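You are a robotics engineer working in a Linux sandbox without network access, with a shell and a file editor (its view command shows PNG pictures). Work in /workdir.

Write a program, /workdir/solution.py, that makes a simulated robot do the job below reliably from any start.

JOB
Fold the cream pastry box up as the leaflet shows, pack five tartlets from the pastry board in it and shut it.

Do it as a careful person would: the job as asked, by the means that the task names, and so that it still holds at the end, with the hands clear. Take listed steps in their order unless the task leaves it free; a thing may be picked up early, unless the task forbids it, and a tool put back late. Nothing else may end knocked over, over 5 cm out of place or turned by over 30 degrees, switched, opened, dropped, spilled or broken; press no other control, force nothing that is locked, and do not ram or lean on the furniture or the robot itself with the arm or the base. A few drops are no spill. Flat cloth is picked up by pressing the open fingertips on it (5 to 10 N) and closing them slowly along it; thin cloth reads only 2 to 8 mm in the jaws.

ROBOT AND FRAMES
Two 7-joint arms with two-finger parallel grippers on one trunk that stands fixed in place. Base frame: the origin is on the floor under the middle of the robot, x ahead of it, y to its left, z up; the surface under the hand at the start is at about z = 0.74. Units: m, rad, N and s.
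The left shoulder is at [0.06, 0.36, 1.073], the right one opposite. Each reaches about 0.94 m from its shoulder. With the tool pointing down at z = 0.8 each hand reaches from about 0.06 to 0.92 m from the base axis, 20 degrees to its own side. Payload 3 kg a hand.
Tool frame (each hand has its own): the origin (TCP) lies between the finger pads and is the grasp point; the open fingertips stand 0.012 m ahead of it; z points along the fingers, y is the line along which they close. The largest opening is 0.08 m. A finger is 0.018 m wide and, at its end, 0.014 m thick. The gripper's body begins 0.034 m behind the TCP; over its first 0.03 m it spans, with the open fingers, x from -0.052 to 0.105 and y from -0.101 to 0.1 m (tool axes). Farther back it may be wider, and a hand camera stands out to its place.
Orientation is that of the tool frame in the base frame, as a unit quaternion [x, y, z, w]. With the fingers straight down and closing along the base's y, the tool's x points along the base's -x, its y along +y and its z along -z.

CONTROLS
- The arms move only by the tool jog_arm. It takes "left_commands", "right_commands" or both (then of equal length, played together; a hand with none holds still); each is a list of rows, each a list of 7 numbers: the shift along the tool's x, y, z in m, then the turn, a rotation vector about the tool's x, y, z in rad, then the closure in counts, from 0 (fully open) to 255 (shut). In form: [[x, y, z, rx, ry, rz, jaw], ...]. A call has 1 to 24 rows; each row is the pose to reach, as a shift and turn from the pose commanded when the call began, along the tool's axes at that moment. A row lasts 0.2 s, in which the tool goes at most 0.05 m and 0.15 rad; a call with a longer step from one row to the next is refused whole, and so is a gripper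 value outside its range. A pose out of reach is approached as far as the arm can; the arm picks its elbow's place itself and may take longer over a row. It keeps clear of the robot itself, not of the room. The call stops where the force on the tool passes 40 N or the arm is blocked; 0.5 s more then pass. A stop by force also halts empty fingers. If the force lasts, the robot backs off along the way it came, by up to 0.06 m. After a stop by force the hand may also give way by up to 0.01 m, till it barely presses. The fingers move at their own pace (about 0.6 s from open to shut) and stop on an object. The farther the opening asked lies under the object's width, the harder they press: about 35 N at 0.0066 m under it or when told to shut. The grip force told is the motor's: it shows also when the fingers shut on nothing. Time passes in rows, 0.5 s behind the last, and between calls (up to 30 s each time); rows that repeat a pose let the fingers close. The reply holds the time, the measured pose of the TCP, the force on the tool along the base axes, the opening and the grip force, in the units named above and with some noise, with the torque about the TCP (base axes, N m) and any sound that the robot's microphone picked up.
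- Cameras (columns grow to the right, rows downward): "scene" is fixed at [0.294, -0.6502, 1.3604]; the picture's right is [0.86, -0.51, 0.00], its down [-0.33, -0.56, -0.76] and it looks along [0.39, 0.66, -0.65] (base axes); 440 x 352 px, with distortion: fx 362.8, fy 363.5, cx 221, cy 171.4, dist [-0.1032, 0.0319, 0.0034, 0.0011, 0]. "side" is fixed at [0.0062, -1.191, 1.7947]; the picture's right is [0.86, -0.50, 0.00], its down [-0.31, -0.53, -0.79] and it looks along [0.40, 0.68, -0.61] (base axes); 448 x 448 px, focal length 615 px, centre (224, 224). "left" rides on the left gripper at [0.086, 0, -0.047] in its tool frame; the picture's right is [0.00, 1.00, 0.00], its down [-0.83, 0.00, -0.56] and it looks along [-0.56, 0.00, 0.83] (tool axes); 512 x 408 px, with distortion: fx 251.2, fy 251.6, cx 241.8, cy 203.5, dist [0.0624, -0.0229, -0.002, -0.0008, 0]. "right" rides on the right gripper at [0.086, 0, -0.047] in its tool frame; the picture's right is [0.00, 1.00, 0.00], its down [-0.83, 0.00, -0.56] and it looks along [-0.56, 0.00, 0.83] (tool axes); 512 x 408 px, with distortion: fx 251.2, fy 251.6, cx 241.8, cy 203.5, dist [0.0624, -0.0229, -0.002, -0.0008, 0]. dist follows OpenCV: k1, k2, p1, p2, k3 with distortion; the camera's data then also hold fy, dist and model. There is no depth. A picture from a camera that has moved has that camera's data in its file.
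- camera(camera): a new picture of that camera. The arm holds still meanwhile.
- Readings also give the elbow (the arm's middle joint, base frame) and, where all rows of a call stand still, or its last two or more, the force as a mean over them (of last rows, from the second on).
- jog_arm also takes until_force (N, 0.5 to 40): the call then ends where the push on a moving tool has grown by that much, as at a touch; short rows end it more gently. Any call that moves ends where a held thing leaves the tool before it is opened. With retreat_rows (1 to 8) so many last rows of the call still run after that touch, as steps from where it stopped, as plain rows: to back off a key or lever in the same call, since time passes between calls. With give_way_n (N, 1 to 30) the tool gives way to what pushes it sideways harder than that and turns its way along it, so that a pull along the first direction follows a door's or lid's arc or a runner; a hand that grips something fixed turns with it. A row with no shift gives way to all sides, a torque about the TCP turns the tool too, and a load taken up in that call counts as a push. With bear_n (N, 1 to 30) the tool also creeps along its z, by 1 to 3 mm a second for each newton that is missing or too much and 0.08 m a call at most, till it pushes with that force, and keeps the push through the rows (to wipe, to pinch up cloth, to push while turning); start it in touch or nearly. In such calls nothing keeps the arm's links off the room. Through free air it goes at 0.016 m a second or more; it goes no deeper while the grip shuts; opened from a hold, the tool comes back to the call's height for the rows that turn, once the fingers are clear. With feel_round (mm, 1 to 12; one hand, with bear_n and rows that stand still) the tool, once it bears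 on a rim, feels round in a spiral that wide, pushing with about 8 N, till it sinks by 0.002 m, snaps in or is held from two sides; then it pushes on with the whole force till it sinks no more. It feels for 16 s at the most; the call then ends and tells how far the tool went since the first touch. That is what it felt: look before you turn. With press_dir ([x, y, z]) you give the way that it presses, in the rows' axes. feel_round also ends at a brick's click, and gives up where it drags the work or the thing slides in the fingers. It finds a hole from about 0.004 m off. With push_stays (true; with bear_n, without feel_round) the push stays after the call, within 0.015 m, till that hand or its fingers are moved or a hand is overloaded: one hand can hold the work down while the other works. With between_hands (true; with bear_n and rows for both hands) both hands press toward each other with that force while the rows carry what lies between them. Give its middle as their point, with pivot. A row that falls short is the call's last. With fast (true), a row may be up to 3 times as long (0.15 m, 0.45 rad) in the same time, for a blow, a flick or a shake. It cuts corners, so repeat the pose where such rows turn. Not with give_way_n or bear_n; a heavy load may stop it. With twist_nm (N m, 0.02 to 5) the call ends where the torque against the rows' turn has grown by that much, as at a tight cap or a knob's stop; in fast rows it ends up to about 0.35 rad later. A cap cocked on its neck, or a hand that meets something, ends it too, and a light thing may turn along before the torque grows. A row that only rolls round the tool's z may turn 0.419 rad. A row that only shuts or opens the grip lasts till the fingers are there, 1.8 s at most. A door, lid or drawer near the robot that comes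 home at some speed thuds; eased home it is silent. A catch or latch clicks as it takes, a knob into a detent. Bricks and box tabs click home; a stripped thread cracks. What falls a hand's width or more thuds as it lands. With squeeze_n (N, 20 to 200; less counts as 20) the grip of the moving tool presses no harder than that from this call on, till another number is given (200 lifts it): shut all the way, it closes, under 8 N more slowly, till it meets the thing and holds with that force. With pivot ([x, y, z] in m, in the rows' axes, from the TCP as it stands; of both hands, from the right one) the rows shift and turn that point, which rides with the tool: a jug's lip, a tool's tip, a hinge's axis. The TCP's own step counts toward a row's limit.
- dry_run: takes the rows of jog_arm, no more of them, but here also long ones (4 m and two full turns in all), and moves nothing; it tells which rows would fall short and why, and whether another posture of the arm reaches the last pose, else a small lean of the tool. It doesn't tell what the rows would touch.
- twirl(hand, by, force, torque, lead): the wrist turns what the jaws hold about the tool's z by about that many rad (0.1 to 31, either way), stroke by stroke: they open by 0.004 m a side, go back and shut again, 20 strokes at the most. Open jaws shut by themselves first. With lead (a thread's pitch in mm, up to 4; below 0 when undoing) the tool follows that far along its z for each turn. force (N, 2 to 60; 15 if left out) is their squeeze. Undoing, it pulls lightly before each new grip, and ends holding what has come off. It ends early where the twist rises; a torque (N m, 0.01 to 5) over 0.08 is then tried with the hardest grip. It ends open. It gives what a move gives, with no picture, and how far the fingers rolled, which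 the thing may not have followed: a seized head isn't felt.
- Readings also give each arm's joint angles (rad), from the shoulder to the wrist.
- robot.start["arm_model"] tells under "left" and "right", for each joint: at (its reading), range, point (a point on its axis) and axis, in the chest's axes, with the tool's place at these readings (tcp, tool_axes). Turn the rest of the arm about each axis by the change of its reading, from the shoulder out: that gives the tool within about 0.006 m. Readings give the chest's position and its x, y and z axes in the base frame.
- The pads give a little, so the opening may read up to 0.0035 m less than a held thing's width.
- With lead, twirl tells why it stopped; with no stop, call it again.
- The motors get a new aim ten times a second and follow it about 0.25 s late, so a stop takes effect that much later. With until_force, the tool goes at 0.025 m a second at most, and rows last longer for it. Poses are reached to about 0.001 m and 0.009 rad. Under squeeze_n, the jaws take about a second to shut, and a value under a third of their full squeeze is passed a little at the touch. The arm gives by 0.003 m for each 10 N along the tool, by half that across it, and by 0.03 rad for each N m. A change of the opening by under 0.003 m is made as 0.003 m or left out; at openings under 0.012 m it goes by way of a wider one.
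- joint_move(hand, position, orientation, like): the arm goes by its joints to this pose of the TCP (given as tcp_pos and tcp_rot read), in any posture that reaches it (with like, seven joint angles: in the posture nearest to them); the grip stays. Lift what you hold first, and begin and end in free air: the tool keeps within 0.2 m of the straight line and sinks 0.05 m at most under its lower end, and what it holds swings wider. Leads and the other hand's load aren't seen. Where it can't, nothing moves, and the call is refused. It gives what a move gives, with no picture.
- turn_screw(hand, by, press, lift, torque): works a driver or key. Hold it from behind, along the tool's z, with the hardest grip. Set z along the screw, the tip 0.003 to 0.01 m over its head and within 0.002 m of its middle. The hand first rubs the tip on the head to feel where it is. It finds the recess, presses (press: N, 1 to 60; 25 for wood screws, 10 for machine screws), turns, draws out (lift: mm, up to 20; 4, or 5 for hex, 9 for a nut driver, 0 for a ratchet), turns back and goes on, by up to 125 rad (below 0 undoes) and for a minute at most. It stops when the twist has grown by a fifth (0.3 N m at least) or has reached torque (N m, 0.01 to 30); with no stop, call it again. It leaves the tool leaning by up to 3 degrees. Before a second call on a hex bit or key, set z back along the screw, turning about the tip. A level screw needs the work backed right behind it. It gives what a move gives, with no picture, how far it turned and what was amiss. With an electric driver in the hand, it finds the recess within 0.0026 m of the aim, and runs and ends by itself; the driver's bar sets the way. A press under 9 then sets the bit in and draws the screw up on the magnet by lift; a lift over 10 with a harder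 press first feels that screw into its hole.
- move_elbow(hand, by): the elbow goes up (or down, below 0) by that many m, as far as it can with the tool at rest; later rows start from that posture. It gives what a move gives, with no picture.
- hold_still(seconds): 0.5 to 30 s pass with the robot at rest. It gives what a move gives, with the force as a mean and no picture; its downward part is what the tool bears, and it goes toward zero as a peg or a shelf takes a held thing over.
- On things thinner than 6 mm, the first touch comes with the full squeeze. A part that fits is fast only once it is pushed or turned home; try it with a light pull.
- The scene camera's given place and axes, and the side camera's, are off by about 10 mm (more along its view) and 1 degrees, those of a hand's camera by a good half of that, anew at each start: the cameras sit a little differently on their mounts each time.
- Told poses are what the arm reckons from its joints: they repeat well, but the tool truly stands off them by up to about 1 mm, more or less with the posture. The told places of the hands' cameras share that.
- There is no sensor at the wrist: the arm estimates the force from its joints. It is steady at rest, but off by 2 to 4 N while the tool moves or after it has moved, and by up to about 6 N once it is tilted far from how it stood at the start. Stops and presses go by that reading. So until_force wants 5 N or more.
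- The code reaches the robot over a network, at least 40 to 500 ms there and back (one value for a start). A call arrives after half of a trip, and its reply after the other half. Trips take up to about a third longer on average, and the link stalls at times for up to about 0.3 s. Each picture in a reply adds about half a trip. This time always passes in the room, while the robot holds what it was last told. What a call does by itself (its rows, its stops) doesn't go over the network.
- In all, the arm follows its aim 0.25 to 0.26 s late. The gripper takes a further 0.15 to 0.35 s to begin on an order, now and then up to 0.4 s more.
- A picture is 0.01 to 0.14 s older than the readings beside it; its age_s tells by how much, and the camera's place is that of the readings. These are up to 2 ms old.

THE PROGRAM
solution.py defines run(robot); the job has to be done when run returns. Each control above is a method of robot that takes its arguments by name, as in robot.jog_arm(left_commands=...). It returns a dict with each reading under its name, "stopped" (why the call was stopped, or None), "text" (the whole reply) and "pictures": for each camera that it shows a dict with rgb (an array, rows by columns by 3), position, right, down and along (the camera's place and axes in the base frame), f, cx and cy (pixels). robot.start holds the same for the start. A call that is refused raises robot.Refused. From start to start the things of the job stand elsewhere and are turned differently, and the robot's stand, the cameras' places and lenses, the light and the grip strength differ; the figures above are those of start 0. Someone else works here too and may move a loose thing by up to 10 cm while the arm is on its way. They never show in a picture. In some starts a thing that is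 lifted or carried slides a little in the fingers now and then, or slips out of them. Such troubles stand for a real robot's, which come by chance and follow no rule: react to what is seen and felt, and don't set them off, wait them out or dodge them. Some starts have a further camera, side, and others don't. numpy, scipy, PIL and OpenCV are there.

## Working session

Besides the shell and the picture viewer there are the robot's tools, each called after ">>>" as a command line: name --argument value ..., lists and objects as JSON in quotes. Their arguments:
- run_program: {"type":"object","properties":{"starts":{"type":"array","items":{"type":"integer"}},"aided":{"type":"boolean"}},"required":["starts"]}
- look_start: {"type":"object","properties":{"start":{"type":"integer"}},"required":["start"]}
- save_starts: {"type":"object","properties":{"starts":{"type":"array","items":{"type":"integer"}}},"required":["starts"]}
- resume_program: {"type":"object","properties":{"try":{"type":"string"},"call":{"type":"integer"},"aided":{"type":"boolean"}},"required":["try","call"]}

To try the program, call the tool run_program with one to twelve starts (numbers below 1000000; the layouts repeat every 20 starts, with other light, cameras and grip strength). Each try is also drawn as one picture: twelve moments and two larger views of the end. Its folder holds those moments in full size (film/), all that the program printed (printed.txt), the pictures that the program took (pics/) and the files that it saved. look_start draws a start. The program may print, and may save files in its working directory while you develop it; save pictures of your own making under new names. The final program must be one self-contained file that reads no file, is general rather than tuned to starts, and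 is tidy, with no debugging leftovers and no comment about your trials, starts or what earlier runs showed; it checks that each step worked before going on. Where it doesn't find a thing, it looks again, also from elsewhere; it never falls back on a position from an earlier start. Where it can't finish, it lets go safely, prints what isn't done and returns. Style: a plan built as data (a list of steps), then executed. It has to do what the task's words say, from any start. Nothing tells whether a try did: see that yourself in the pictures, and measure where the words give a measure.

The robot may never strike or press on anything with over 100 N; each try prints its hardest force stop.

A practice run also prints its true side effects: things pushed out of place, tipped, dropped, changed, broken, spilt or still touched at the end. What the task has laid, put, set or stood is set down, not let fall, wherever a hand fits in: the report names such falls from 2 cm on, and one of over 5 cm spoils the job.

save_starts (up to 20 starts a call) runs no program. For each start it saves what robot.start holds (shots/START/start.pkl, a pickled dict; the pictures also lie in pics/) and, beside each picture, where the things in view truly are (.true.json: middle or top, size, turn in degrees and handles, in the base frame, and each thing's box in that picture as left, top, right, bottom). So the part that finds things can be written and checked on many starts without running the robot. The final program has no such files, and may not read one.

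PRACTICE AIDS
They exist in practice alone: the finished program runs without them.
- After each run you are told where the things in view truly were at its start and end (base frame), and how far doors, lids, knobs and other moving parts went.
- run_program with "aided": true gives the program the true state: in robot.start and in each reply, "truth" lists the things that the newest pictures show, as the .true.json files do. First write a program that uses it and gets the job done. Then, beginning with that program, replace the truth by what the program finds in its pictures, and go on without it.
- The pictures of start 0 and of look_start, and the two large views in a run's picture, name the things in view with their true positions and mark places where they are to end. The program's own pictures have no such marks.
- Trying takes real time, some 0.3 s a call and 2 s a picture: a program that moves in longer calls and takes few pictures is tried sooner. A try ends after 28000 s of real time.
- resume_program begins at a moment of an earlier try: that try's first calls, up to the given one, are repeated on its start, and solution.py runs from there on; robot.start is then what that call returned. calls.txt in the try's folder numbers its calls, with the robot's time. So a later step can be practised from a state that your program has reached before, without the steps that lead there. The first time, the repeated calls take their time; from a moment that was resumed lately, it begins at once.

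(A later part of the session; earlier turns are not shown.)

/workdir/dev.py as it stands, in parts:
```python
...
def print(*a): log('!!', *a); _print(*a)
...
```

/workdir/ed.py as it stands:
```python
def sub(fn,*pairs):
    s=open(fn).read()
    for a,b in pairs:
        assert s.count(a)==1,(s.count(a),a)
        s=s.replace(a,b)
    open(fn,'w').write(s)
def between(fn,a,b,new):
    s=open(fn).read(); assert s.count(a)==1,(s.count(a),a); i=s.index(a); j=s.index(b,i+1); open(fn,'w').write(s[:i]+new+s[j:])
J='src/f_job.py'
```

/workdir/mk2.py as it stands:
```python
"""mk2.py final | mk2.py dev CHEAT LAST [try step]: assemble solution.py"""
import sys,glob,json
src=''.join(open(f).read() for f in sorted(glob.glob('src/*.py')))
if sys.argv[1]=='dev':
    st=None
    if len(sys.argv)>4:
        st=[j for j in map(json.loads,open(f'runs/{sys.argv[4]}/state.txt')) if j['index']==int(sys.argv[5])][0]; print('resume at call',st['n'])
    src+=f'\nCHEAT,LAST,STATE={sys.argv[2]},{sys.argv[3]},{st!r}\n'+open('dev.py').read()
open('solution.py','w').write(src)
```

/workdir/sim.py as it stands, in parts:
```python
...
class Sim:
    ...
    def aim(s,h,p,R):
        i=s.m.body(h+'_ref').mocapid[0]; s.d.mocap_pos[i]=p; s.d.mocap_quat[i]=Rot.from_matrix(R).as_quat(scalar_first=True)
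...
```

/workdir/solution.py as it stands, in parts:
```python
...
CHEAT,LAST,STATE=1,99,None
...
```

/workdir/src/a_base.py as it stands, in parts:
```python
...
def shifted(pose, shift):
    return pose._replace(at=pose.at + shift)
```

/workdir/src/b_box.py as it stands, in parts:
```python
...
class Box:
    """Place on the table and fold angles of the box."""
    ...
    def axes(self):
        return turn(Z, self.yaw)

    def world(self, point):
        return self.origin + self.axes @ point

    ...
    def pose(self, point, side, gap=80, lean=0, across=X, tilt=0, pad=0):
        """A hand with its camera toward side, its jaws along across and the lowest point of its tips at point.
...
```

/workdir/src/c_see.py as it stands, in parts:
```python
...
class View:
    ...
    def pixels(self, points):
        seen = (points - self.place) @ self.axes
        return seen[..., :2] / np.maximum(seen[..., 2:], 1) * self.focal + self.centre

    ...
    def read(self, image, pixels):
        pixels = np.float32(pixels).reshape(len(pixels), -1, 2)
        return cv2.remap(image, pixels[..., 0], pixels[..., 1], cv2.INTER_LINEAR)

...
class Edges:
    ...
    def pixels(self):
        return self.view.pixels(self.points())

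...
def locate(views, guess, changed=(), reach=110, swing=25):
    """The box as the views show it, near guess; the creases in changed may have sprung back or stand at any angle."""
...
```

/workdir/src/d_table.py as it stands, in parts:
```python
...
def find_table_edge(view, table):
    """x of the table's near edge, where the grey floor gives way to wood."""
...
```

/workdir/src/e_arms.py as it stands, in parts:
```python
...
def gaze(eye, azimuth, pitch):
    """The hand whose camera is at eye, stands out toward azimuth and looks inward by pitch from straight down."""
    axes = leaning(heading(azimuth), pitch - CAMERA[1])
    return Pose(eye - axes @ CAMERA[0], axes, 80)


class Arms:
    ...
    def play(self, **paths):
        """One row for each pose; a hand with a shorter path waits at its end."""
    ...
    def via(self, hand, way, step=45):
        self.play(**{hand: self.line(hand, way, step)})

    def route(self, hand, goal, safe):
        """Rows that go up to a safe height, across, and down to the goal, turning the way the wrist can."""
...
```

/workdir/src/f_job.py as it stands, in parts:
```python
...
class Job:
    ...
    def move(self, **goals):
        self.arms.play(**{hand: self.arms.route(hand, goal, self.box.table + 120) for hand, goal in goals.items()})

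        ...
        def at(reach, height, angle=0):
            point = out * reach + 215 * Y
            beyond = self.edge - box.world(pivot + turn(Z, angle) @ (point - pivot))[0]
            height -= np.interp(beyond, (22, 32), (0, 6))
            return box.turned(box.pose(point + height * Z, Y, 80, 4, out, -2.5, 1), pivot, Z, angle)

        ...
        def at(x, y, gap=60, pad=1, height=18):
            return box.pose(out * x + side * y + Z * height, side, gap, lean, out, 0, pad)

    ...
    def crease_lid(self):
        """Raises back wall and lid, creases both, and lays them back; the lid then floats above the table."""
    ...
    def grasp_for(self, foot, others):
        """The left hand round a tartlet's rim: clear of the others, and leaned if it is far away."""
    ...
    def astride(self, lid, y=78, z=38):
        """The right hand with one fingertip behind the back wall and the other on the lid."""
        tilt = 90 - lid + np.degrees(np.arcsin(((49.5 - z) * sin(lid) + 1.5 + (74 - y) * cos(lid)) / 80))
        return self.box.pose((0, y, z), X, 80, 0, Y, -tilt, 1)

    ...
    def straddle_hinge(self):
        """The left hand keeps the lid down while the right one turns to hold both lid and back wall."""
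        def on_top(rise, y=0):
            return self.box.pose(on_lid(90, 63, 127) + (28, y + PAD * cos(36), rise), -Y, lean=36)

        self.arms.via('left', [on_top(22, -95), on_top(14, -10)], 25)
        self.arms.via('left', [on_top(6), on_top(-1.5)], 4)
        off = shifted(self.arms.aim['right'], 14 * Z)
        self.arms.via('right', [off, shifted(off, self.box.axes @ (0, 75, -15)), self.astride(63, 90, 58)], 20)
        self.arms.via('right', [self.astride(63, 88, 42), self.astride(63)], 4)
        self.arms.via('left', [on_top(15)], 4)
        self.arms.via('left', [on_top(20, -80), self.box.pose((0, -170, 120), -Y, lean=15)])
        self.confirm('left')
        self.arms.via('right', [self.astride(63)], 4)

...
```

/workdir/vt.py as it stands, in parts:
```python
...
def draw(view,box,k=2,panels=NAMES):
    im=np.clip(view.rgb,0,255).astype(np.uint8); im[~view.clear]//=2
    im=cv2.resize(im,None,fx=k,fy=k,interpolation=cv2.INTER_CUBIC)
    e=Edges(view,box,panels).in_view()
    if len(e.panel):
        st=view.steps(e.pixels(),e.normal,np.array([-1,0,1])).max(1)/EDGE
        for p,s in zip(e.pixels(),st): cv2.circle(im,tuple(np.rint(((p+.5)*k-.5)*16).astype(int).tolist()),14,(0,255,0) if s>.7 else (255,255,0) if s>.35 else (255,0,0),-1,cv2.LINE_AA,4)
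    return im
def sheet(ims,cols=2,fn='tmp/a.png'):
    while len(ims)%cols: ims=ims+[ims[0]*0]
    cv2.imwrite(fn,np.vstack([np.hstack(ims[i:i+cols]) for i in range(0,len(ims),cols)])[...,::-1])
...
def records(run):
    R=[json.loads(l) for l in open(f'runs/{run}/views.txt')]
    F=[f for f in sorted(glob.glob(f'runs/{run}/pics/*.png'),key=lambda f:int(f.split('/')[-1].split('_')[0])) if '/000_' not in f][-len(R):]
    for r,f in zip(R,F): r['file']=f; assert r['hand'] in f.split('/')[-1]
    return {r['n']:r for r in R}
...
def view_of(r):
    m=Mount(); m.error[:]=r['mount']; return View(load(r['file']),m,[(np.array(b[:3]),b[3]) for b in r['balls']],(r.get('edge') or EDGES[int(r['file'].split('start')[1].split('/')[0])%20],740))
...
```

```bash
cd /workdir; python3 - <<'E'
exec(open('ed.py').read())
sub(J,("(0, 75, -15)), self.astride(63, 90, 58)]","(0, 100, -15)), self.astride(63, 106, 58)]"),("[self.astride(63, 88, 42), self.astride(63)], 4","[self.astride(63, 90, 43), self.astride(63)], 5"))
E
LOAD=0.1 N=c python3 mt.py 26 26 tmp/a20.pkl 2>&1 | cut -c1-170 | sed -n '10,14p;30,31p'
cat > tmp/pk.py <<'E'
def cp(self):
    self.move(left=gaze(self.box.world((0, -25, 270)), self.box.yaw - 90, 20), right=self.box.pose((0, 290, 170), Y))
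cp(job)
for foot in ([826,176,752.],[800,30,752.],[520,250,752.],[720,380,752.]):
    job.move(left=gaze(np.array(foot)*(1,1,0)+(-60,160,752+370),90,20))
    g=job.grasp_for(np.array(foot),[]); 
    for h in(100,28): hv=shifted(g,-h*g.axes[:,2]); job.arms.play(left=job.arms.route('left',hv,hv.at[2]))
    job.arms.via('left',[g,shifted(g,26*Z),job.box.pose((0,-125,43),-Y,44),job.box.pose((0,-105,65),-Y,44),job.box.pose((0,3,65),X,44,0,Y),job.box.pose((0,3,9),X,44,0,Y),job.box.pose((0,3,109),X,44,0,Y),job.box.pose((-42,40,65),-Y,44),job.box.pose((-42,40,109),-Y,44)],25)
    cp(job)
E
X=tmp/pk.py python3 mt.py 30 29 tmp/a20.pkl 2>&1 | grep -E 'REACH|CLEAR|LOW|FORCE|Err|{' | cut -c1-200; python3 mk2.py dev 0 26
```

```text
#9 371s straddle_hinge:6 l | BW=84 lid=70 {R.fingera|lid 1, R.fingerb|lid 1, L.pada|lid 1, L.padb|lid 1}
#10 376s straddle_hinge:8 r |(593 -89 180) BW=87 {L.pada|lid 1, L.padb|lid 1, R.fingera|lid 3}
#11 377s straddle_hinge:9 r |(594 -87 180) BW=89 lid=64 {R.fingera|lid 2, L.padb|lid 1}
#12 379s straddle_hinge:10 l |(594 -85 180) {L.pada|lid 1, L.padb|lid 1, R.pada|lid 1, R.fingera|lid 1}
#13 380s straddle_hinge:11 l | {R.fingera|lid 1, R.pada|lid 1}
#29 397s tuck_flap:15 r e[0.  0.6 1.4] | lid=91 {R.pada|lid 4}
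#30 397s tuck_flap:16 still |
```

```bash
cd /workdir; python3 - <<'E'
exec(open('ed.py').read())
sub(J,("(0, 100, -15)), self.astride(63, 106, 58)]","(0, 100, 0)), self.astride(63, 106, 62)]"))
E
LOAD=0.1 N=c python3 mt.py 26 26 tmp/a20.pkl 2>&1 | cut -c1-170 | sed -n '10,15p'; python3 - <<'E'
import re
E
```

```text
#9 371s straddle_hinge:6 l | BW=84 lid=70 {R.fingera|lid 1, R.fingerb|lid 1, L.pada|lid 1, L.padb|lid 1}
#10 376s straddle_hinge:8 r e[0.9 0.  1.3] |(592 -89 180) BW=87 CLEAR 5 block hand2 CLEAR 5 block hand2 {L.pada|lid 1, L.padb|lid 1, R.fingera|lid 3}
#11 377s straddle_hinge:9 r |(593 -87 180) BW=89 lid=64 {R.fingera|lid 3, L.padb|lid 1, L.pada|lid 0}
#12 378s straddle_hinge:10 l |(593 -85 180) {L.pada|lid 1, L.padb|lid 1, R.pada|lid 1, R.fingera|lid 1}
#13 380s straddle_hinge:11 l | {R.fingera|lid 1, R.pada|lid 1}
#14 381s straddle_hinge:13 r |(596 -81 180) lid=62 {R.fingera|lid 1, R.pada|lid 1}
```

```bash
cd /workdir; python3 - <<'E'
exec(open('ed.py').read())
sub(J,('''        off = shifted(self.arms.aim['right'], 14 * Z)
        self.arms.via('right', [off, shifted(off, self.box.axes @ (0, 100, 0)), self.astride(63, 106, 62)], 20)
        self.arms.via('right', [self.astride(63, 90, 43), self.astride(63)], 5)
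''','''        off, goal, back = shifted(self.arms.aim['right'], 14 * Z), self.astride(63), self.box.axes @ Y
        self.arms.via('right', [off, shifted(off, 100 * back), shifted(goal, 32 * back + 18 * Z)], 20)
        self.arms.via('right', [shifted(goal, 8 * back + 5 * Z), goal], 5)
'''))
E
LOAD=0.1 N=c python3 mt.py 26 26 tmp/a20.pkl 2>&1 | cut -c1-170 | sed -n '10,15p;30p'; python3 mk2.py dev 0 26
```

```text
#9 371s straddle_hinge:6 l | BW=84 lid=70 {R.fingera|lid 1, R.fingerb|lid 1, L.pada|lid 1, L.padb|lid 1}
#10 376s straddle_hinge:8 r | {L.pada|lid 1, L.padb|lid 1}
#11 378s straddle_hinge:9 r | {L.pada|lid 1, L.padb|lid 1, R.padb|back wall 2}
#12 379s straddle_hinge:10 l | BW=86 lid=67 {L.pada|lid 0, L.padb|lid 0, R.pada|lid 3}
#13 381s straddle_hinge:11 l | {R.pada|lid 3}
#14 381s straddle_hinge:13 r | {R.pada|lid 2}
#29 397s tuck_flap:15 r e[0.  0.8 1.4] g79.7/0.7 | lid=91 flap=89 {R.pada|lid 4}
```

>>> run_program --starts '[48,52,44,41]' --aided true

```text
start 48: the program ran to its end; ended at 73 s after 45 calls; force stops 0; side effects: none; picture: runs/057_start48/film.png
truly, at the start (base frame, m): cream pastry box middle [0.635, -0.189, 0.741], turned -125.0 degrees; tartlet middle [0.569, 0.285, 0.761], turned 159.0 degrees; cream pastry box inside top [0.636, -0.19, 0.743], turned -125.0 degrees; tartlet middle [0.714, 0.249, 0.761], turned -176.0 degrees; tartlet middle [0.728, 0.339, 0.761], turned 109.0 degrees; tartlet middle [0.635, 0.222, 0.761], turned -151.0 degrees; tartlet middle [0.649, 0.312, 0.761], turned 134.0 degrees; cream pastry box front wall middle [0.554, -0.133, 0.741], turned to -0.0 degrees (shut 90.0, open 0.0); cream pastry box wall top middle [0.532, -0.117, 0.741], turned to -0.0 degrees (shut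 90.0, open 0.0); cream pastry box left front ear middle [0.622, -0.033, 0.741], turned to -0.0 degrees (shut 90.0, open 0.0); cream pastry box left side middle [0.704, -0.09, 0.741], turned to 0.0 degrees (shut 90.0, open 0.0); cream pastry box inner wall middle [0.51, -0.102, 0.741], turned to 0.0 degrees (shut 90.0, open 0.0); cream pastry box back wall middle [0.715, -0.245, 0.741], turned to -0.0 degrees (shut 90.0, open 0.0); cream pastry box right front ear middle [0.484, -0.231, 0.741], turned to -0.0 degrees (shut 90.0, open 0.0); cream pastry box left back ear middle [0.784, -0.146, 0.741], turned to 0.0 degrees (shut 90.0, open 0.0); cream pastry box right side middle [0.566, -0.288, 0.741], turned to 0.0 degrees (shut 90.0, open 0.0)
truly, at the end (base frame, m): cream pastry box middle [0.635, -0.189, 0.742], turned -125.0 degrees; tartlet middle [0.569, 0.285, 0.761], turned 159.0 degrees; cream pastry box inside top [0.636, -0.19, 0.743], turned -125.0 degrees; tartlet middle [0.714, 0.249, 0.761], turned -176.0 degrees; tartlet middle [0.728, 0.339, 0.761], turned 109.0 degrees; tartlet middle [0.635, 0.222, 0.761], turned -151.0 degrees; tartlet middle [0.649, 0.312, 0.761], turned 134.0 degrees; cream pastry box right back ear middle [0.646, -0.344, 0.742], turned to 0.0 degrees (shut 90.0, open 0.0); cream pastry box right lid wing middle [0.731, -0.39, 0.742], turned to 0.0 degrees (shut 90.0, open 0.0); pastry board middle [0.662, 0.274, 0.746], turned 109.0 degrees; cream pastry box right side middle [0.566, -0.288, 0.742], turned to 0.0 degrees (shut 90.0, open 0.0); cream pastry box back wall middle [0.715, -0.245, 0.742], turned to 0.0 degrees (shut 90.0, open 0.0); cream pastry box lid middle [0.792, -0.298, 0.742], turned to -0.0 degrees (shut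 90.0, open 0.0); cream pastry box right front ear middle [0.484, -0.231, 0.742], turned to 0.0 degrees (shut 90.0, open 0.0); cream pastry box lid flap middle [0.864, -0.349, 0.741], turned to 0.0 degrees (shut 90.0, open 0.0); cream pastry box left front ear middle [0.621, -0.033, 0.742], turned to -0.0 degrees (shut 90.0, open 0.0)
truly, parts that move: cream pastry box front wall turns from 90 (shut) to 0 (open) degrees: -0 at the start, -0 to -0 on the way, 0 at the end; cream pastry box wall top turns from 90 (shut) to 0 (open) degrees: -0 at the start, -0 to -0 on the way, -0 at the end; cream pastry box left front ear turns from 90 (shut) to 0 (open) degrees: -0 at the start, -0 to -0 on the way, -0 at the end; cream pastry box left side turns from 90 (shut) to 0 (open) degrees: 0 at the start, 0 to 0 on the way, 0 at the end; cream pastry box inner wall turns from 90 (shut) to 0 (open) degrees: 0 at the start, 0 to 0 on the way, -0 at the end; cream pastry box back wall turns from 90 (shut) to 0 (open) degrees: -0 at the start, -0 to -0 on the way, 0 at the end; cream pastry box right front ear turns from 90 (shut) to 0 (open) degrees: -0 at the start, -0 to -0 on the way, 0 at the end; cream pastry box left back ear turns from 90 (shut) to 0 (open) degrees: 0 at the start, 0 to 0 on the way, 0 at the end
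lay the blank square: a pose is out of reach
lay the blank square: a pose is out of reach
lay the blank square: a pose is out of reach
lay the blank square: a pose is out of reach
Not done: lay the blank square

start 52: the program ran to its end; ended at 782 s after 341 calls; force stops 0; side effects: none; picture: runs/057_start52/film.png
truly, at the start (base frame, m): cream pastry box middle [0.698, -0.251, 0.741], turned -173.0 degrees; tartlet middle [0.824, 0.092, 0.761], turned 23.0 degrees; cream pastry box inside top [0.698, -0.253, 0.743], turned -173.0 degrees; tartlet middle [0.745, 0.136, 0.761], turned 98.0 degrees; tartlet middle [0.822, 0.008, 0.761], turned -2.0 degrees; tartlet middle [0.826, 0.176, 0.761], turned 48.0 degrees; tartlet middle [0.743, 0.052, 0.761], turned 73.0 degrees; cream pastry box right back ear middle [0.591, -0.363, 0.741], turned to 0.0 degrees (shut 90.0, open 0.0); cream pastry box right side middle [0.578, -0.266, 0.741], turned to 0.0 degrees (shut 90.0, open 0.0); cream pastry box right lid wing middle [0.613, -0.458, 0.741], turned to 0.0 degrees (shut 90.0, open 0.0); cream pastry box back wall middle [0.71, -0.348, 0.741], turned to -0.0 degrees (shut 90.0, open 0.0); cream pastry box right front ear middle [0.565, -0.167, 0.741], turned to -0.0 degrees (shut 90.0, open 0.0); cream pastry box lid middle [0.722, -0.441, 0.741], turned to 0.0 degrees (shut 90.0, open 0.0); pastry board middle [0.784, 0.093, 0.746], turned -2.0 degrees; cream pastry box front wall middle [0.685, -0.153, 0.741], turned to -0.0 degrees (shut 90.0, open 0.0); cream pastry box wall top middle [0.682, -0.126, 0.741], turned to -0.0 degrees (shut 90.0, open 0.0)
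truly, at the end (base frame, m): cream pastry box middle [0.624, -0.122, 0.741], turned -180.0 degrees; tartlet middle [0.826, 0.101, 0.761], turned 22.0 degrees; cream pastry box inside top [0.624, -0.124, 0.743], turned -180.0 degrees; tartlet middle [0.749, 0.147, 0.761], turned 97.0 degrees; tartlet middle [0.821, 0.017, 0.761], turned -3.0 degrees; tartlet middle [0.831, 0.185, 0.761], turned 47.0 degrees; tartlet middle [0.744, 0.063, 0.761], turned 72.0 degrees; cream pastry box lid flap middle [0.624, -0.389, 0.791], turned to 49.5 degrees (shut 90.0, open 0.0); cream pastry box lid middle [0.624, -0.312, 0.76], turned to 5.5 degrees (shut 90.0, open 0.0); cream pastry box right lid wing middle [0.532, -0.311, 0.778], turned to 90.8 degrees (shut 90.0, open 0.0); cream pastry box left lid wing middle [0.716, -0.311, 0.778], turned to 91.2 degrees (shut 90.0, open 0.0); cream pastry box back wall middle [0.624, -0.22, 0.744], turned to 5.8 degrees (shut 90.0, open 0.0); cream pastry box right back ear middle [0.555, -0.192, 0.765], turned to 90.9 degrees (shut 90.0, open 0.0); cream pastry box left back ear middle [0.694, -0.192, 0.766], turned to 90.6 degrees (shut 90.0, open 0.0); pastry board middle [0.786, 0.103, 0.746], turned -3.0 degrees; cream pastry box wall top middle [0.623, -0.051, 0.79], turned to 83.8 degrees (shut 90.0, open 0.0)
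truly, parts that move: cream pastry box right back ear turns from 90 (shut) to 0 (open) degrees: 0 at the start, -1 to 153.5 on the way, 90.9 at the end; cream pastry box right side turns from 90 (shut) to 0 (open) degrees: 0 at the start, -1.4 to 135 on the way, 91.2 at the end; cream pastry box right lid wing turns from 90 (shut) to 0 (open) degrees: 0 at the start, 0 to 153.8 on the way, 90.8 at the end; cream pastry box back wall turns from 90 (shut) to 0 (open) degrees: -0 at the start, -0.7 to 5.8 on the way, 5.8 at the end; cream pastry box right front ear turns from 90 (shut) to 0 (open) degrees: -0 at the start, -1 to 152.7 on the way, 89.6 at the end; cream pastry box lid turns from 90 (shut) to 0 (open) degrees: 0 at the start, -0.2 to 39.9 on the way, 5.5 at the end; cream pastry box front wall turns from 90 (shut) to 0 (open) degrees: -0 at the start, -0 to 91.3 on the way, 89.4 at the end; cream pastry box wall top turns from 90 (shut) to 0 (open) degrees: -0 at the start, -0 to 97.4 on the way, 83.8 at the end
pack tartlet 1: a pose is out of reach
pack tartlet 1: a pose is out of reach
pack tartlet 1: a pose is out of reach
pack tartlet 1: a pose is out of reach
pack tartlet 1: a pose is out of reach
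pack tartlet 1: a pose is out of reach
Not done: pack tartlet 1

start 44: the program ran to its end; ended at 765 s after 416 calls; force stops 0; side effects: none; picture: runs/057_start44/film.png
truly, at the start (base frame, m): cream pastry box middle [0.68, -0.269, 0.741], turned 143.0 degrees; tartlet middle [0.587, 0.128, 0.761], turned 23.0 degrees; cream pastry box inside top [0.679, -0.27, 0.743], turned 143.0 degrees; tartlet middle [0.602, 0.039, 0.761], turned -52.0 degrees; tartlet middle [0.735, 0.142, 0.761], turned -2.0 degrees; tartlet middle [0.669, 0.091, 0.761], turned -27.0 degrees; tartlet middle [0.653, 0.18, 0.761], turned 48.0 degrees; pastry board middle [0.644, 0.122, 0.746], turned -52.0 degrees; cream pastry box right back ear middle [0.525, -0.273, 0.741], turned to 0.0 degrees (shut 90.0, open 0.0); cream pastry box right side middle [0.584, -0.196, 0.741], turned to 0.0 degrees (shut 90.0, open 0.0); cream pastry box right lid wing middle [0.474, -0.356, 0.741], turned to 0.0 degrees (shut 90.0, open 0.0); cream pastry box back wall middle [0.62, -0.347, 0.741], turned to -0.0 degrees (shut 90.0, open 0.0); cream pastry box right front ear middle [0.645, -0.116, 0.741], turned to -0.0 degrees (shut 90.0, open 0.0); cream pastry box lid middle [0.563, -0.421, 0.741], turned to 0.0 degrees (shut 90.0, open 0.0); cream pastry box lid flap middle [0.51, -0.491, 0.741], turned to 0.0 degrees (shut 90.0, open 0.0); cream pastry box front wall middle [0.739, -0.191, 0.741], turned to -0.0 degrees (shut 90.0, open 0.0)
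truly, at the end (base frame, m): cream pastry box middle [0.575, -0.094, 0.741], turned -176.0 degrees; tartlet middle [0.535, -0.138, 0.752], turned -39.0 degrees; cream pastry box inside top [0.575, -0.096, 0.743], turned -176.0 degrees; tartlet middle [0.62, -0.132, 0.752], turned -20.0 degrees; tartlet middle [0.53, -0.064, 0.752], turned -107.0 degrees; tartlet middle [0.613, -0.058, 0.752], turned -89.0 degrees; tartlet middle [0.574, -0.098, 0.752], turned 20.0 degrees; pastry board middle [0.644, 0.123, 0.746], turned -52.0 degrees; cream pastry box wall top middle [0.57, -0.024, 0.79], turned to 86.1 degrees (shut 90.0, open 0.0); cream pastry box left front ear middle [0.637, -0.019, 0.765], turned to 89.6 degrees (shut 90.0, open 0.0); cream pastry box front wall middle [0.57, -0.02, 0.766], turned to 89.4 degrees (shut 90.0, open 0.0); cream pastry box inner wall middle [0.57, -0.027, 0.766], turned to 93.0 degrees (shut 90.0, open 0.0); cream pastry box back wall middle [0.581, -0.169, 0.766], turned to 87.5 degrees (shut 90.0, open 0.0); cream pastry box lid flap middle [0.57, -0.032, 0.765], turned to 85.2 degrees (shut 90.0, open 0.0); cream pastry box left back ear middle [0.65, -0.16, 0.765], turned to 89.4 degrees (shut 90.0, open 0.0); cream pastry box right front ear middle [0.503, -0.029, 0.766], turned to 89.6 degrees (shut 90.0, open 0.0)
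truly, parts that move: cream pastry box right back ear turns from 90 (shut) to 0 (open) degrees: 0 at the start, -2.1 to 153.2 on the way, 89.4 at the end; cream pastry box right side turns from 90 (shut) to 0 (open) degrees: 0 at the start, -0.7 to 135.9 on the way, 89.8 at the end; cream pastry box right lid wing turns from 90 (shut) to 0 (open) degrees: 0 at the start, 0 to 150.3 on the way, 87.8 at the end; cream pastry box back wall turns from 90 (shut) to 0 (open) degrees: -0 at the start, -0.6 to 90.5 on the way, 87.5 at the end; cream pastry box right front ear turns from 90 (shut) to 0 (open) degrees: -0 at the start, -2 to 153.2 on the way, 89.6 at the end; cream pastry box lid turns from 90 (shut) to 0 (open) degrees: 0 at the start, -0.2 to 94.4 on the way, 94.4 at the end; cream pastry box lid flap turns from 90 (shut) to 0 (open) degrees: 0 at the start, 0 to 94.6 on the way, 85.2 at the end; cream pastry box front wall turns from 90 (shut) to 0 (open) degrees: -0 at the start, -0 to 91.3 on the way, 89.4 at the end

start 41: the program ran to its end; ended at 772 s after 418 calls; force stops 0; side effects: none; picture: runs/057_start41/film.png
truly, at the start (base frame, m): cream pastry box middle [0.592, -0.176, 0.741], turned 169.0 degrees; tartlet middle [0.627, 0.204, 0.761], turned -88.0 degrees; cream pastry box inside top [0.591, -0.177, 0.743], turned 169.0 degrees; tartlet middle [0.697, 0.261, 0.761], turned -13.0 degrees; tartlet middle [0.704, 0.171, 0.761], turned -63.0 degrees; tartlet middle [0.62, 0.294, 0.761], turned -38.0 degrees; tartlet middle [0.549, 0.238, 0.761], turned -113.0 degrees; cream pastry box front wall middle [0.611, -0.079, 0.741], turned to -0.0 degrees (shut 90.0, open 0.0); cream pastry box right front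 ear middle [0.493, -0.054, 0.741], turned to -0.0 degrees (shut 90.0, open 0.0); cream pastry box wall top middle [0.616, -0.052, 0.741], turned to -0.0 degrees (shut 90.0, open 0.0); cream pastry box right side middle [0.473, -0.153, 0.741], turned to 0.0 degrees (shut 90.0, open 0.0); cream pastry box inner wall middle [0.621, -0.026, 0.741], turned to 0.0 degrees (shut 90.0, open 0.0); pastry board middle [0.642, 0.241, 0.746], turned -113.0 degrees; cream pastry box back wall middle [0.573, -0.272, 0.741], turned to -0.0 degrees (shut 90.0, open 0.0); cream pastry box right back ear middle [0.455, -0.248, 0.741], turned to 0.0 degrees (shut 90.0, open 0.0); cream pastry box left front ear middle [0.729, -0.101, 0.741], turned to -0.0 degrees (shut 90.0, open 0.0)
truly, at the end (base frame, m): cream pastry box middle [0.581, -0.075, 0.741], turned -179.0 degrees; tartlet middle [0.54, -0.115, 0.752], turned 172.0 degrees; cream pastry box inside top [0.581, -0.077, 0.743], turned -179.0 degrees; tartlet middle [0.623, -0.114, 0.752], turned -122.0 degrees; tartlet middle [0.538, -0.041, 0.752], turned -162.0 degrees; tartlet middle [0.622, -0.04, 0.752], turned -98.0 degrees; tartlet middle [0.579, -0.079, 0.752], turned -70.0 degrees; pastry board middle [0.642, 0.241, 0.746], turned -113.0 degrees; cream pastry box wall top middle [0.58, -0.004, 0.79], turned to 87.1 degrees (shut 90.0, open 0.0); cream pastry box front wall middle [0.58, -0.001, 0.766], turned to 89.4 degrees (shut 90.0, open 0.0); cream pastry box inner wall middle [0.58, -0.008, 0.766], turned to 92.0 degrees (shut 90.0, open 0.0); cream pastry box left front ear middle [0.648, -0.003, 0.766], turned to 89.6 degrees (shut 90.0, open 0.0); cream pastry box lid flap middle [0.58, -0.013, 0.767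], turned to 85.8 degrees (shut 90.0, open 0.0); cream pastry box right front ear middle [0.513, -0.005, 0.766], turned to 89.6 degrees (shut 90.0, open 0.0); cream pastry box back wall middle [0.582, -0.15, 0.766], turned to 87.4 degrees (shut 90.0, open 0.0); cream pastry box left back ear middle [0.652, -0.145, 0.766], turned to 89.5 degrees (shut 90.0, open 0.0)
truly, parts that move: cream pastry box front wall turns from 90 (shut) to 0 (open) degrees: -0 at the start, -0 to 91.2 on the way, 89.4 at the end; cream pastry box right front ear turns from 90 (shut) to 0 (open) degrees: -0 at the start, -1.6 to 152.1 on the way, 89.6 at the end; cream pastry box wall top turns from 90 (shut) to 0 (open) degrees: -0 at the start, -0 to 98 on the way, 87.1 at the end; cream pastry box right side turns from 90 (shut) to 0 (open) degrees: 0 at the start, 0 to 135.6 on the way, 89.9 at the end; cream pastry box inner wall turns from 90 (shut) to 0 (open) degrees: 0 at the start, 0 to 108.5 on the way, 92 at the end; cream pastry box back wall turns from 90 (shut) to 0 (open) degrees: -0 at the start, -0.6 to 90.5 on the way, 87.4 at the end; cream pastry box right back ear turns from 90 (shut) to 0 (open) degrees: 0 at the start, -1.7 to 154.6 on the way, 89.4 at the end; cream pastry box left front ear turns from 90 (shut) to 0 (open) degrees: -0 at the start, -1.6 to 151.6 on the way, 89.6 at the end
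pack tartlet 5: the tartlet is not in the fingers
```

```bash
cd /workdir
echo 48; sed -n '1,24p' runs/057_start48/log.txt | cut -c1-330; echo 52; awk '/^== 15/,/^== 17/' runs/057_start52/log.txt | cut -c1-200;  awk '/^== 21/,0' runs/057_start52/log.txt | cut -c1-330 | head -20
```

```text
48
== 0 find the blank and the pastry board (after call 0)
#1 2s survey:3 l r |(635 -189 235)
#4 6s survey:10 |
#5 9s survey:10 |
  now d=(-11.1 10.7 0.5) s=0.00/0
  table 740.0 edge 475.0 board 160 [0. 0. 0. 0. 0. 0.] [0. 0. 0. 0. 0. 0.]
-- 0 ok attempts=1 
== 1 feel the height of the table (after call 5)
#6 12s over_blank:1 r |
  look d=(5.5 -15.9 1.0) s=0.88/302
#8 14s feel_table:3 r |
#9 17s feel_table:4 r e[-0.7 -0.1 23.6] | stopped in row 10 (right hand): the force on the tool changed by as much as was asked; the commanded pose now lies on the row's line, as far along as the tool got
#10 18s feel_table:6 r e[ 0.4 -0.1  2. ] F[0 0 5] |
#11 20s feel_table:8 r |
  look d=(4.6 -12.5 -0.2) s=0.93/313
  now d=(4.6 -12.5 -0.2) s=0.00/0
  table 740.6 edge 475.0 board 160 [0. 0. 0. 0. 0. 0.] [0. 0. 0. 0. 0. 0.]
-- 1 ok attempts=1 
== 2 lay the blank square (after call 12)
#13 21s over_blank:1 r |
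  look d=(4.1 -12.5 -0.2) s=0.93/316
#15 24s swing:10 r e[ 16.1 -15.4 109.4] | right hand out of reach, approached as far as the arm can: row 5 (row 5: the arm is stretched; short by 0.027 m and 0.017 rad)
!! lay the blank square: a pose is out of reach
#16 26s let_go:2 still |
52
== 15 move the tray within reach (after call 236)
#237 535s take_wall:1 l |
#238 538s take_wall:2 l g2.8/38.2 |(593 -117 181)
#239 539s carry_tray:7 l g2.8/38.0 |(592 -116 181)
#240 541s carry_tray:9 l g2.8/38.4 |(583 -84 180)
#241 545s leave_wall:2 l | NS=90
#242 547s carry_out:12 l r |
  look d=(-0.1 -0.3 0.2) s=0.86/597 FFE=96/90 FW=91/89 WT=90/84 IW=100/95
-- 15 ok attempts=1 FW=89
== 16 crease the back wall and the lid (after call 244)
#245 551s take_wall:1 l |
#246 555s take_wall:2 l g2.8/37.9 |
#247 557s crease_lid:6 l g2.8/37.8 r |(584 -83 181 t9)
#248 560s crease_lid:8 r |(584 -84 181 t9)
#249 563s crease_lid:9 l e[-0.2  0.4  3.3] F[-1  1  9] g2.8/38.1 |(583 -83 181 t2) NS=92 lid=5
#250 569s crease_lid:13 r |(584 -83 181 t2) lid=12 flap=3
#251 572s crease_lid:13 r | lid=40
#252 574s crease_lid:14 still |
#253 579s crease_lid:19 r | lid=18
#254 583s crease_lid:21 r |(584 -84 181 t1) lid=0 flap=0
#255 587s crease_lid:23 still |
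#256 589s crease_lid:24 r |(584 -83 181 t2) lid=5
#257 593s leave_wall:2 l |(584 -84 181) BW=5
#258 595s carry_out:12 l r |
  look d=(0.9 -0.1 -0.0) s=0.87/619 FFE=96/90 WT=91/84 IW=100/95 BW=4/5 lid=6/5
-- 16 ok attempts=1 BW=5 lid=5
== 17 fold the far wing in (after call 260)
== 21 pack tartlet 1 (after call 298)
#299 708s count_packed:1 l e[-0.6 -8.4 -1.5] r | left hand out of reach, approached as far as the arm can: row 4 (row 4: the arm is stretched; short by 0.009 m and 0.017 rad)
!! pack tartlet 1: a pose is out of reach
#300 709s let_go:2 still |
#301 711s let_go:11 l r |
#302 713s let_go:11 l e[  2.1  -5.9 -22.2] r e[  0.3   0.1 -15.7] | left hand out of reach, approached as far as the arm can: row 2 (row 2: the arm is stretched; short by 0.008 m and 0.0 rad)
#303 714s let_go:13 still |
#304 716s let_go:11 l e[  1.7  -8.9 -32. ] r e[ -0.   -0.1 -26.3] | left hand out of reach, approached as far as the arm can: row 2 (row 2: the arm is stretched; short by 0.009 m and 0.0 rad)
#305 718s let_go:13 still |
#306 720s count_packed:1 l e[ 4.  -5.9 10.5] r | left hand out of reach, approached as far as the arm can: row 1 (row 1: the arm is stretched; short by 0.013 m and 0.017 rad)
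!! pack tartlet 1: a pose is out of reach
#307 722s let_go:2 still |
#308 724s let_go:11 l r |
#309 725s let_go:11 l e[  0.8  -7.1 -22.3] r e[  0.1  -0.6 -15.1] | left hand out of reach, approached as far as the arm can: row 2 (row 2: the arm is stretched; short by 0.008 m and 0.0 rad)
#310 727s let_go:13 still |
#311 728s let_go:11 l e[  1.9  -8.8 -31.3] r e[  0.   -0.1 -23.5] | left hand out of reach, approached as far as the arm can: row 2 (row 2: the arm is stretched; short by 0.009 m and 0.0 rad)
#312 730s let_go:13 still |
#313 732s count_packed:1 l e[ 6.1 -5.  17. ] r | left hand out of reach, approached as far as the arm can: row 1 (row 1: the arm is stretched; short by 0.018 m and 0.017 rad)
!! pack tartlet 1: a pose is out of reach
#314 734s let_go:2 still |
```

```bash
cd /workdir; for s in 41 44 52; do echo "--- $s"; grep -E '^--|^!!|look d=|table' runs/057_start$s/log.txt | python3 -c "
import sys,re
out=[];cur=[]
for l in sys.stdin:
    l=l.strip()
    m=re.match(r'look d=\((\S+) (\S+) (\S+)\) s=(\S+)/(\d+)(.*)',l)
    if m:
        x,y,a,s=map(float,m.groups()[:4]); f=[p for p in m.group(6).split() if abs(float(p.split('=')[1].split('/')[0])-float(p.split('/')[1]))>5]
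        if max(abs(x),abs(y))>1.3 or abs(a)>0.8 or s<0.7 or f: cur.append(f'({x} {y} {a} s{s} {\" \".join(f)})')
    elif l.startswith('--'): print(l.replace('attempts=','a'),*cur); cur=[]
    else: cur.append(l[:110])
" | cut -c1-330; done
```

```text
--- 41
-- 0 ok a1 table 740.0 edge 411.0 board 122 [0. 0. 0. 0. 0. 0.] [0. 0. 0. 0. 0. 0.]
-- 1 ok a1 == 1 feel the height of the table (after call 5) (-0.2 -3.6 -0.7 s0.93 ) #8 12s feel_table:3 r | #9 15s feel_table:4 r e[ 0.  -0.2 23.6] | stopped in row 10 (right hand): the force on the tool changed by as  #10 16s feel_table:6 r e[0.  0.  1.9] F[2 1 6] | #11 18s feel_table:8 r | (-0.4 -2.9 -0.7 s0.96 ) table 740.5 e
-- 2 ok a1 (-0.4 -3.1 -0.7 s0.96 ) (-0.1 -2.4 -0.8 s0.96 ) (0.2 -2.9 -0.7 s0.95 ) (2.3 -3.1 -0.7 s0.95 ) (-0.3 -2.8 -0.6 s0.95 ) table 740.5 edge 411.0 board 122 [0. 0. 0. 0. 0. 0.] [0. 0. 0. 0. 0. 0.]
-- 3 ok a1 (2.1 -2.6 -0.4 s0.94 ) table 740.5 edge 412.0 board 118 [-3.5  0.9  7.8  0.4  0.   0.1] [-1.8 -2.1  2.6 -0.2  0.  -0.9]
-- 4 ok a1
-- 5 ok a1 NS=39 (-0.7 -0.5 0.3 s0.96 NS=32/39)
-- 6 ok a1 FS=39 (-1.2 -0.8 0.2 s0.99 NS=32/39) (-0.8 -0.5 0.2 s0.95 NS=33/39)
-- 7 ok a1 FS=79 (-0.6 -0.5 0.1 s0.96 NS=33/39) (-0.7 -0.1 0.2 s0.92 NS=33/39)
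-- 8 ok a1 NS=79 (-0.9 -0.4 0.1 s0.93 NS=33/39)
-- 9 ok a1 NBE=87
-- 10 ok a1 FBE=91
-- 11 ok a1 NFE=90
-- 12 ok a1 FFE=89
-- 13 ok a1 NS=89 FS=90 FW=90 WT=77 IW=102 (-1.8 -0.6 0.2 s0.74 ) (-0.8 -0.7 0.2 s0.81 NS=82/89 NFE=100/90 WT=96/77 IW=94/102)
-- 14 ok a1 NS=89 FS=89 FW=89 WT=86 IW=93 (-0.8 -0.4 0.2 s0.79 NFE=103/90 WT=110/86 IW=78/93)
-- 15 ok a1 FW=89 (-0.7 -0.6 0.2 s0.82 WT=110/86 IW=78/93)
-- 16 ok a1 BW=4 lid=6 (-0.7 -0.1 0.2 s0.83 WT=110/86 IW=78/93)
-- 17 ok a1 FW=90 (0.1 -0.2 -0.3 s0.82 WT=109/86 IW=77/93)
-- 18 ok a1 NW=91 (-1.0 -0.5 0.5 s0.78 WT=112/86 IW=76/93)
-- 19 ok a1 flap=54 (-0.5 -0.7 -0.1 s0.74 WT=112/86 IW=76/93)
-- 20 ok a1 FW=89 == 20 move the tray wholly onto the table (after call 276) (-0.7 -0.4 -0.2 s0.72 WT=112/86 IW=77/93)
-- 21 ok a1 (-0.6 -0.4 -0.1 s0.86 WT=100/86 IW=77/93) (-0.1 -0.7 0.4 s0.75 WT=100/86 IW=77/93) (-1.2 -0.6 -0.2 s0.82 WT=100/86 IW=77/93)
-- 22 ok a1 (-0.6 -0.3 0.3 s0.77 WT=100/86 IW=77/93) (-1.1 -0.3 -0.3 s0.76 WT=101/86 IW=78/93)
-- 23 ok a1 (-0.1 -1.2 0.4 s0.77 FFE=82/90 WT=101/86 IW=78/93) (-1.1 -0.9 -0.3 s0.77 FFE=82/90 WT=100/86 IW=78/93)
-- 24 ok a1 (-0.4 -1.0 0.3 s0.79 FFE=82/90 WT=98/86 IW=78/93) (0.9 -0.5 0.0 s0.79 FFE=82/90 WT=104/86 IW=78/93)
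-- 25 ok a2 !! pack tartlet 5: the tartlet is not in the fingers (0.3 -0.2 -0.0 s0.79 NFE=80/90 FFE=82/90 WT=103/86 IW=78/93) (0.1 -0.5 0.3 s0.74 NFE=80/90 FFE=82/90 FW=81/89 WT=94/86 IW=72/93) (-0.5 0.3 -0.2 s0.82 NFE=80/90 FFE=82/90 WT=106/86 IW=72/93)
-- 26 ok a1 BW=87 lid=94 (0.2 -0.9 0.3 s0.6 NFE=80/90 WT=103/87 IW=83/92 flap=63/54) (0.0 -0.4 -0.1 s0.88 NFE=80/90 WT=108/87 IW=82/92 flap=63/86 NW=82/90)
--- 44
-- 0 ok a1 table 740.0 edge 458.0 board -18 [0. 0. 0. 0. 0. 0.] [0. 0. 0. 0. 0. 0.]
-- 1 ok a1 == 1 feel the height of the table (after call 5) (1.6 3.2 -0.4 s1.0 ) #8 12s feel_table:3 r |(680 -269 142) #9 15s feel_table:4 r e[-0.4 -0.1 23.3] | stopped in row 10 (right hand): the force on the tool changed by as  #10 16s feel_table:6 r e[0.  0.  1.9] F[-2  1  5] | #11 18s feel_table:8 r | (1.6 3.3 -0.4 s0.99 ) t
-- 2 ok a1 (1.5 3.0 -0.4 s0.99 ) (1.6 3.1 -0.5 s0.98 ) (1.3 3.8 -0.7 s0.99 ) (1.3 4.4 -0.4 s0.98 ) (0.9 3.5 -0.4 s0.98 ) (1.3 3.8 -0.7 s0.95 ) (0.9 3.6 -0.6 s0.98 ) (0.9 3.4 -0.5 s0.96 ) table 740.2 edge 458.0 board -18 [0. 0. 0. 0. 0. 0.] [0. 0. 0. 0. 0. 0.]
-- 3 ok a1 (1.1 3.4 -0.5 s0.97 ) table 740.2 edge 460.0 board -15 [ 2.   2.6  1.   0.3  0.1 -0.1] [-3.4  0.6  3.6 -0.3  0.3 -0.9]
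-- 4 ok a1
-- 5 ok a1 NS=39
-- 6 ok a1 FS=40
-- 7 ok a1 FS=79
-- 8 ok a1 NS=79
-- 9 ok a1 NBE=90
-- 10 ok a1 FBE=91
-- 11 ok a1 NFE=91
-- 12 ok a1 FFE=89
-- 13 ok a1 NS=89 FS=90 FW=90 WT=80 IW=99 (0.4 -0.0 0.4 s0.89 IW=105/99)
-- 14 ok a1 NS=89 FS=90 FW=89 WT=86 IW=93 (0.5 -0.3 0.4 s0.86 NFE=84/90 IW=108/93)
-- 15 ok a1 FW=89 (0.2 0.3 0.3 s0.87 IW=108/93)
-- 16 ok a1 BW=4 lid=6 (1.1 -0.2 -0.1 s0.87 WT=80/86 IW=108/93)
-- 17 ok a1 FW=90 (1.1 0.3 0.0 s0.86 WT=71/86 IW=117/93)
-- 18 ok a1 NW=88 (0.8 0.1 0.7 s0.84 WT=72/86 IW=117/93)
-- 19 ok a1 flap=49 (0.3 0.7 0.2 s0.83 WT=72/86 IW=108/93)
-- 20 ok a1 FW=89 == 20 move the tray wholly onto the table (after call 292) (0.4 0.6 0.2 s0.8 IW=108/93)
-- 21 ok a1 (0.1 0.2 0.2 s0.88 WT=71/86 IW=107/93) (0.8 0.3 0.1 s0.79 WT=71/86 IW=107/93) (0.1 -0.2 0.2 s0.88 WT=71/86 IW=107/93)
-- 22 ok a1 (1.0 0.1 0.5 s0.8 WT=71/86 IW=107/93 flap=42/49) (0.4 -0.8 0.2 s0.87 NFE=82/90 FFE=83/90 WT=71/86 IW=107/93 flap=42/49)
-- 23 ok a1 (1.1 -0.1 0.3 s0.78 NFE=82/90 FFE=83/90 WT=73/86 IW=107/93 flap=42/49) (0.4 -0.7 0.2 s0.87 NFE=82/90 FFE=80/90 WT=71/86 IW=107/93 flap=42/49)
-- 24 ok a1 (1.3 0.0 0.3 s0.83 NFE=82/90 FFE=80/90 WT=71/86 IW=107/93 flap=42/49) (0.1 -0.8 0.2 s0.87 NFE=82/90 FFE=81/90 WT=71/86 IW=107/93 flap=43/49)
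-- 25 ok a1 (1.1 0.2 0.3 s0.79 NFE=82/90 FFE=81/90 WT=71/86 IW=107/93 flap=43/49) (0.1 -0.5 0.2 s0.87 NFE=82/90 FFE=81/90 WT=71/86 IW=107/93 flap=43/49)
-- 26 ok a1 BW=88 lid=94 (-0.3 -2.0 0.1 s0.67 FS=81/90 NFE=79/90 FFE=81/90 IW=107/93 flap=37/49) (-1.8 -0.3 0.9 s0.78 NFE=76/90 FFE=81/90 NBE=81/89 IW=107/93 flap=40/85 NW=80/88)
--- 52
-- 0 ok a1 table 740.0 edge 508.0 board -31 [0. 0. 0. 0. 0. 0.] [0. 0. 0. 0. 0. 0.]
-- 1 ok a1 == 1 feel the height of the table (after call 5) (2.5 8.8 -0.4 s0.54 ) #8 16s feel_table:3 r | #9 19s feel_table:4 r e[-0.3 -1.1 23.5] | stopped in row 10 (right hand): the force on the tool changed by as  #10 20s feel_table:6 r e[0.4 0.5 2. ] F[ 0 -1  6] | #11 23s feel_table:8 r | (-5.7 6.7 -0.6 s0.59 ) table 740.5 e
-- 2 ok a1 (1.8 8.8 -0.6 s0.58 ) (4.1 8.1 -0.3 s0.59 ) (1.8 8.5 -0.7 s0.59 ) (3.7 8.5 -0.3 s0.57 ) (2.7 8.8 -0.5 s0.59 ) (1.9 8.2 -0.8 s0.63 ) (3.5 6.2 -0.3 s0.59 ) (2.1 9.3 -0.6 s0.62 ) table 740.5 edge 508.0 board -31 [0. 0. 0. 0. 0. 0.] [0. 0. 0. 0. 0. 0.]
-- 3 ok a1 (2.8 5.5 -0.4 s0.63 ) table 740.5 edge 508.0 board -29 [ 0.7 -5.8  0.3  0.2 -0.1 -0.3] [  1.3   0.5 -10.7  -0.2   0.1  -0.8]
-- 4 ok a1
-- 5 ok a1 NS=39
-- 6 ok a1 FS=40
-- 7 ok a1 FS=79
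-- 8 ok a1 NS=79
-- 9 ok a1 NBE=91
-- 10 ok a1 FBE=91
-- 11 ok a1 NFE=91
-- 12 ok a1 FFE=89
-- 13 ok a1 NS=89 FS=90 FW=90 WT=78 IW=100 (0.4 -0.4 0.4 s0.86 WT=96/78 IW=94/100)
-- 14 ok a1 NS=89 FS=89 FW=89 WT=84 IW=95 (0.6 -0.2 0.4 s0.85 WT=91/84)
-- 15 ok a1 FW=89 (-0.1 -0.3 0.2 s0.86 FFE=96/90 WT=90/84)
-- 16 ok a1 BW=5 lid=5 (0.9 -0.1 -0.0 s0.87 FFE=96/90 WT=91/84)
-- 17 ok a1 FW=91 (0.8 -0.2 0.1 s0.86 FFE=105/90 WT=91/84)
-- 18 ok a1 NW=91 (0.2 -0.3 -0.1 s0.83 FFE=105/90 WT=91/84)
-- 19 ok a1 flap=50 (0.5 0.2 0.2 s0.84 FFE=105/90 WT=91/84)
-- 20 ok a1 FW=89 == 20 move the tray wholly onto the table (after call 290) (0.6 -0.3 0.6 s0.8 FFE=105/90)
-- 21 FAILED a6 !! pack tartlet 1: a pose is out of reach !! pack tartlet 1: a pose is out of reach !! pack tartlet 1: a pose is out of reach !! pack tartlet 1: a pose is out of reach !! pack tartlet 1: a pose is out of reach !! pack tartlet 1: a pose is out of reach
```

```bash
cd /workdir; awk '/^== 25/,/^== 26/' runs/057_start41/log.txt | cut -c1-160 | head -14; python3 - <<E
import json
for l in list(open('runs/057_start41/views.txt'))[-15:-5]:
    j=json.loads(l); print(j['n'],j['hand'],[[round(a) for a in t] for t in j['tarts'] if t[1]>50])
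E
awk '/^== 16/,/^== 17/' runs/057_start41/log.txt | cut -c1-100 | sed -n 6,10p
cat > v6.py <<'E'
exec(open('vt.py').read())
R=records('057_start48'); k=list(R); v=view_of(R[k[1]]); print(find_table_edge(v,740))
ims=[draw(v,Box(**R[k[1]]['true']),k=1.2)]
for x in (448,475):
    p=v.pixels(np.array([(x,y,740) for y in range(-480,200,20)]))*1.2
    for q in p: cv2.circle(ims[0],tuple(np.rint(q).astype(int).tolist()),1,(0,0,255),-1)
R=records('057_start52'); k=list(R)
v=view_of(R[k[2]]); ims.append(draw(v,locate([v],Box(**R[k[2]]['true'])),k=1.2))
sheet(ims)
E
python3 v6.py
```

```text
== 25 pack tartlet 5 (after call 347)
#348 651s reach_tartlet:3 l |
  tartlets in [[41, 41], [-46, 40]] out 1 of 5 err [ 0 -2  0] [2 0 0] [0 0 0]
#350 654s reach_tartlet:17 l |(582 -82 181)
  tartlets in [] out 1 of 5 err [ 1 -1  0]
#352 656s reach_tartlet:17 l |
  tartlets in [] out 1 of 5 err [ 6 -2  0]
#354 657s fetch_tartlet:3 l |
#355 659s fetch_tartlet:4 l g44.4/2.3 |
#356 660s fetch_tartlet:6 l g44.4/2.3 |
#357 662s fetch_tartlet:8 l e[-82.5 -99.3 -21.2] | stopped in row 5 (left hand): the held thing left the tool; the commanded pose is now the measured one
#358 664s fetch_tartlet:8 l |(581 -82 181)
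!! pack tartlet 5: the tartlet is not in the fingers
#359 665s let_go:2 still |
337 left [[704, 171, 761], [697, 261, 761]]
343 right [[704, 171, 761]]
347 left [[704, 171, 761]]
349 left [[704, 171, 761]]
351 left [[704, 171, 761]]
353 left [[704, 171, 761]]
364 left [[690, 154, 761]]
366 left [[690, 154, 761]]
368 left [[690, 154, 761]]
370 left [[690, 154, 761]]
#235 437s crease_lid:9 l e[-0.1  0.1  3.6] F[ 0 -5 10] g2.8/42.4 |(582 -84 180) lid=5
#236 443s crease_lid:13 r e[1.1 1.  0.7] | NBE=88 lid=12 flap=2
#237 445s crease_lid:13 r | NBE=90 lid=39
#238 448s crease_lid:14 still |
#239 452s crease_lid:19 r |(582 -85 180) NBE=87 BW=43 lid=17
475.0
```

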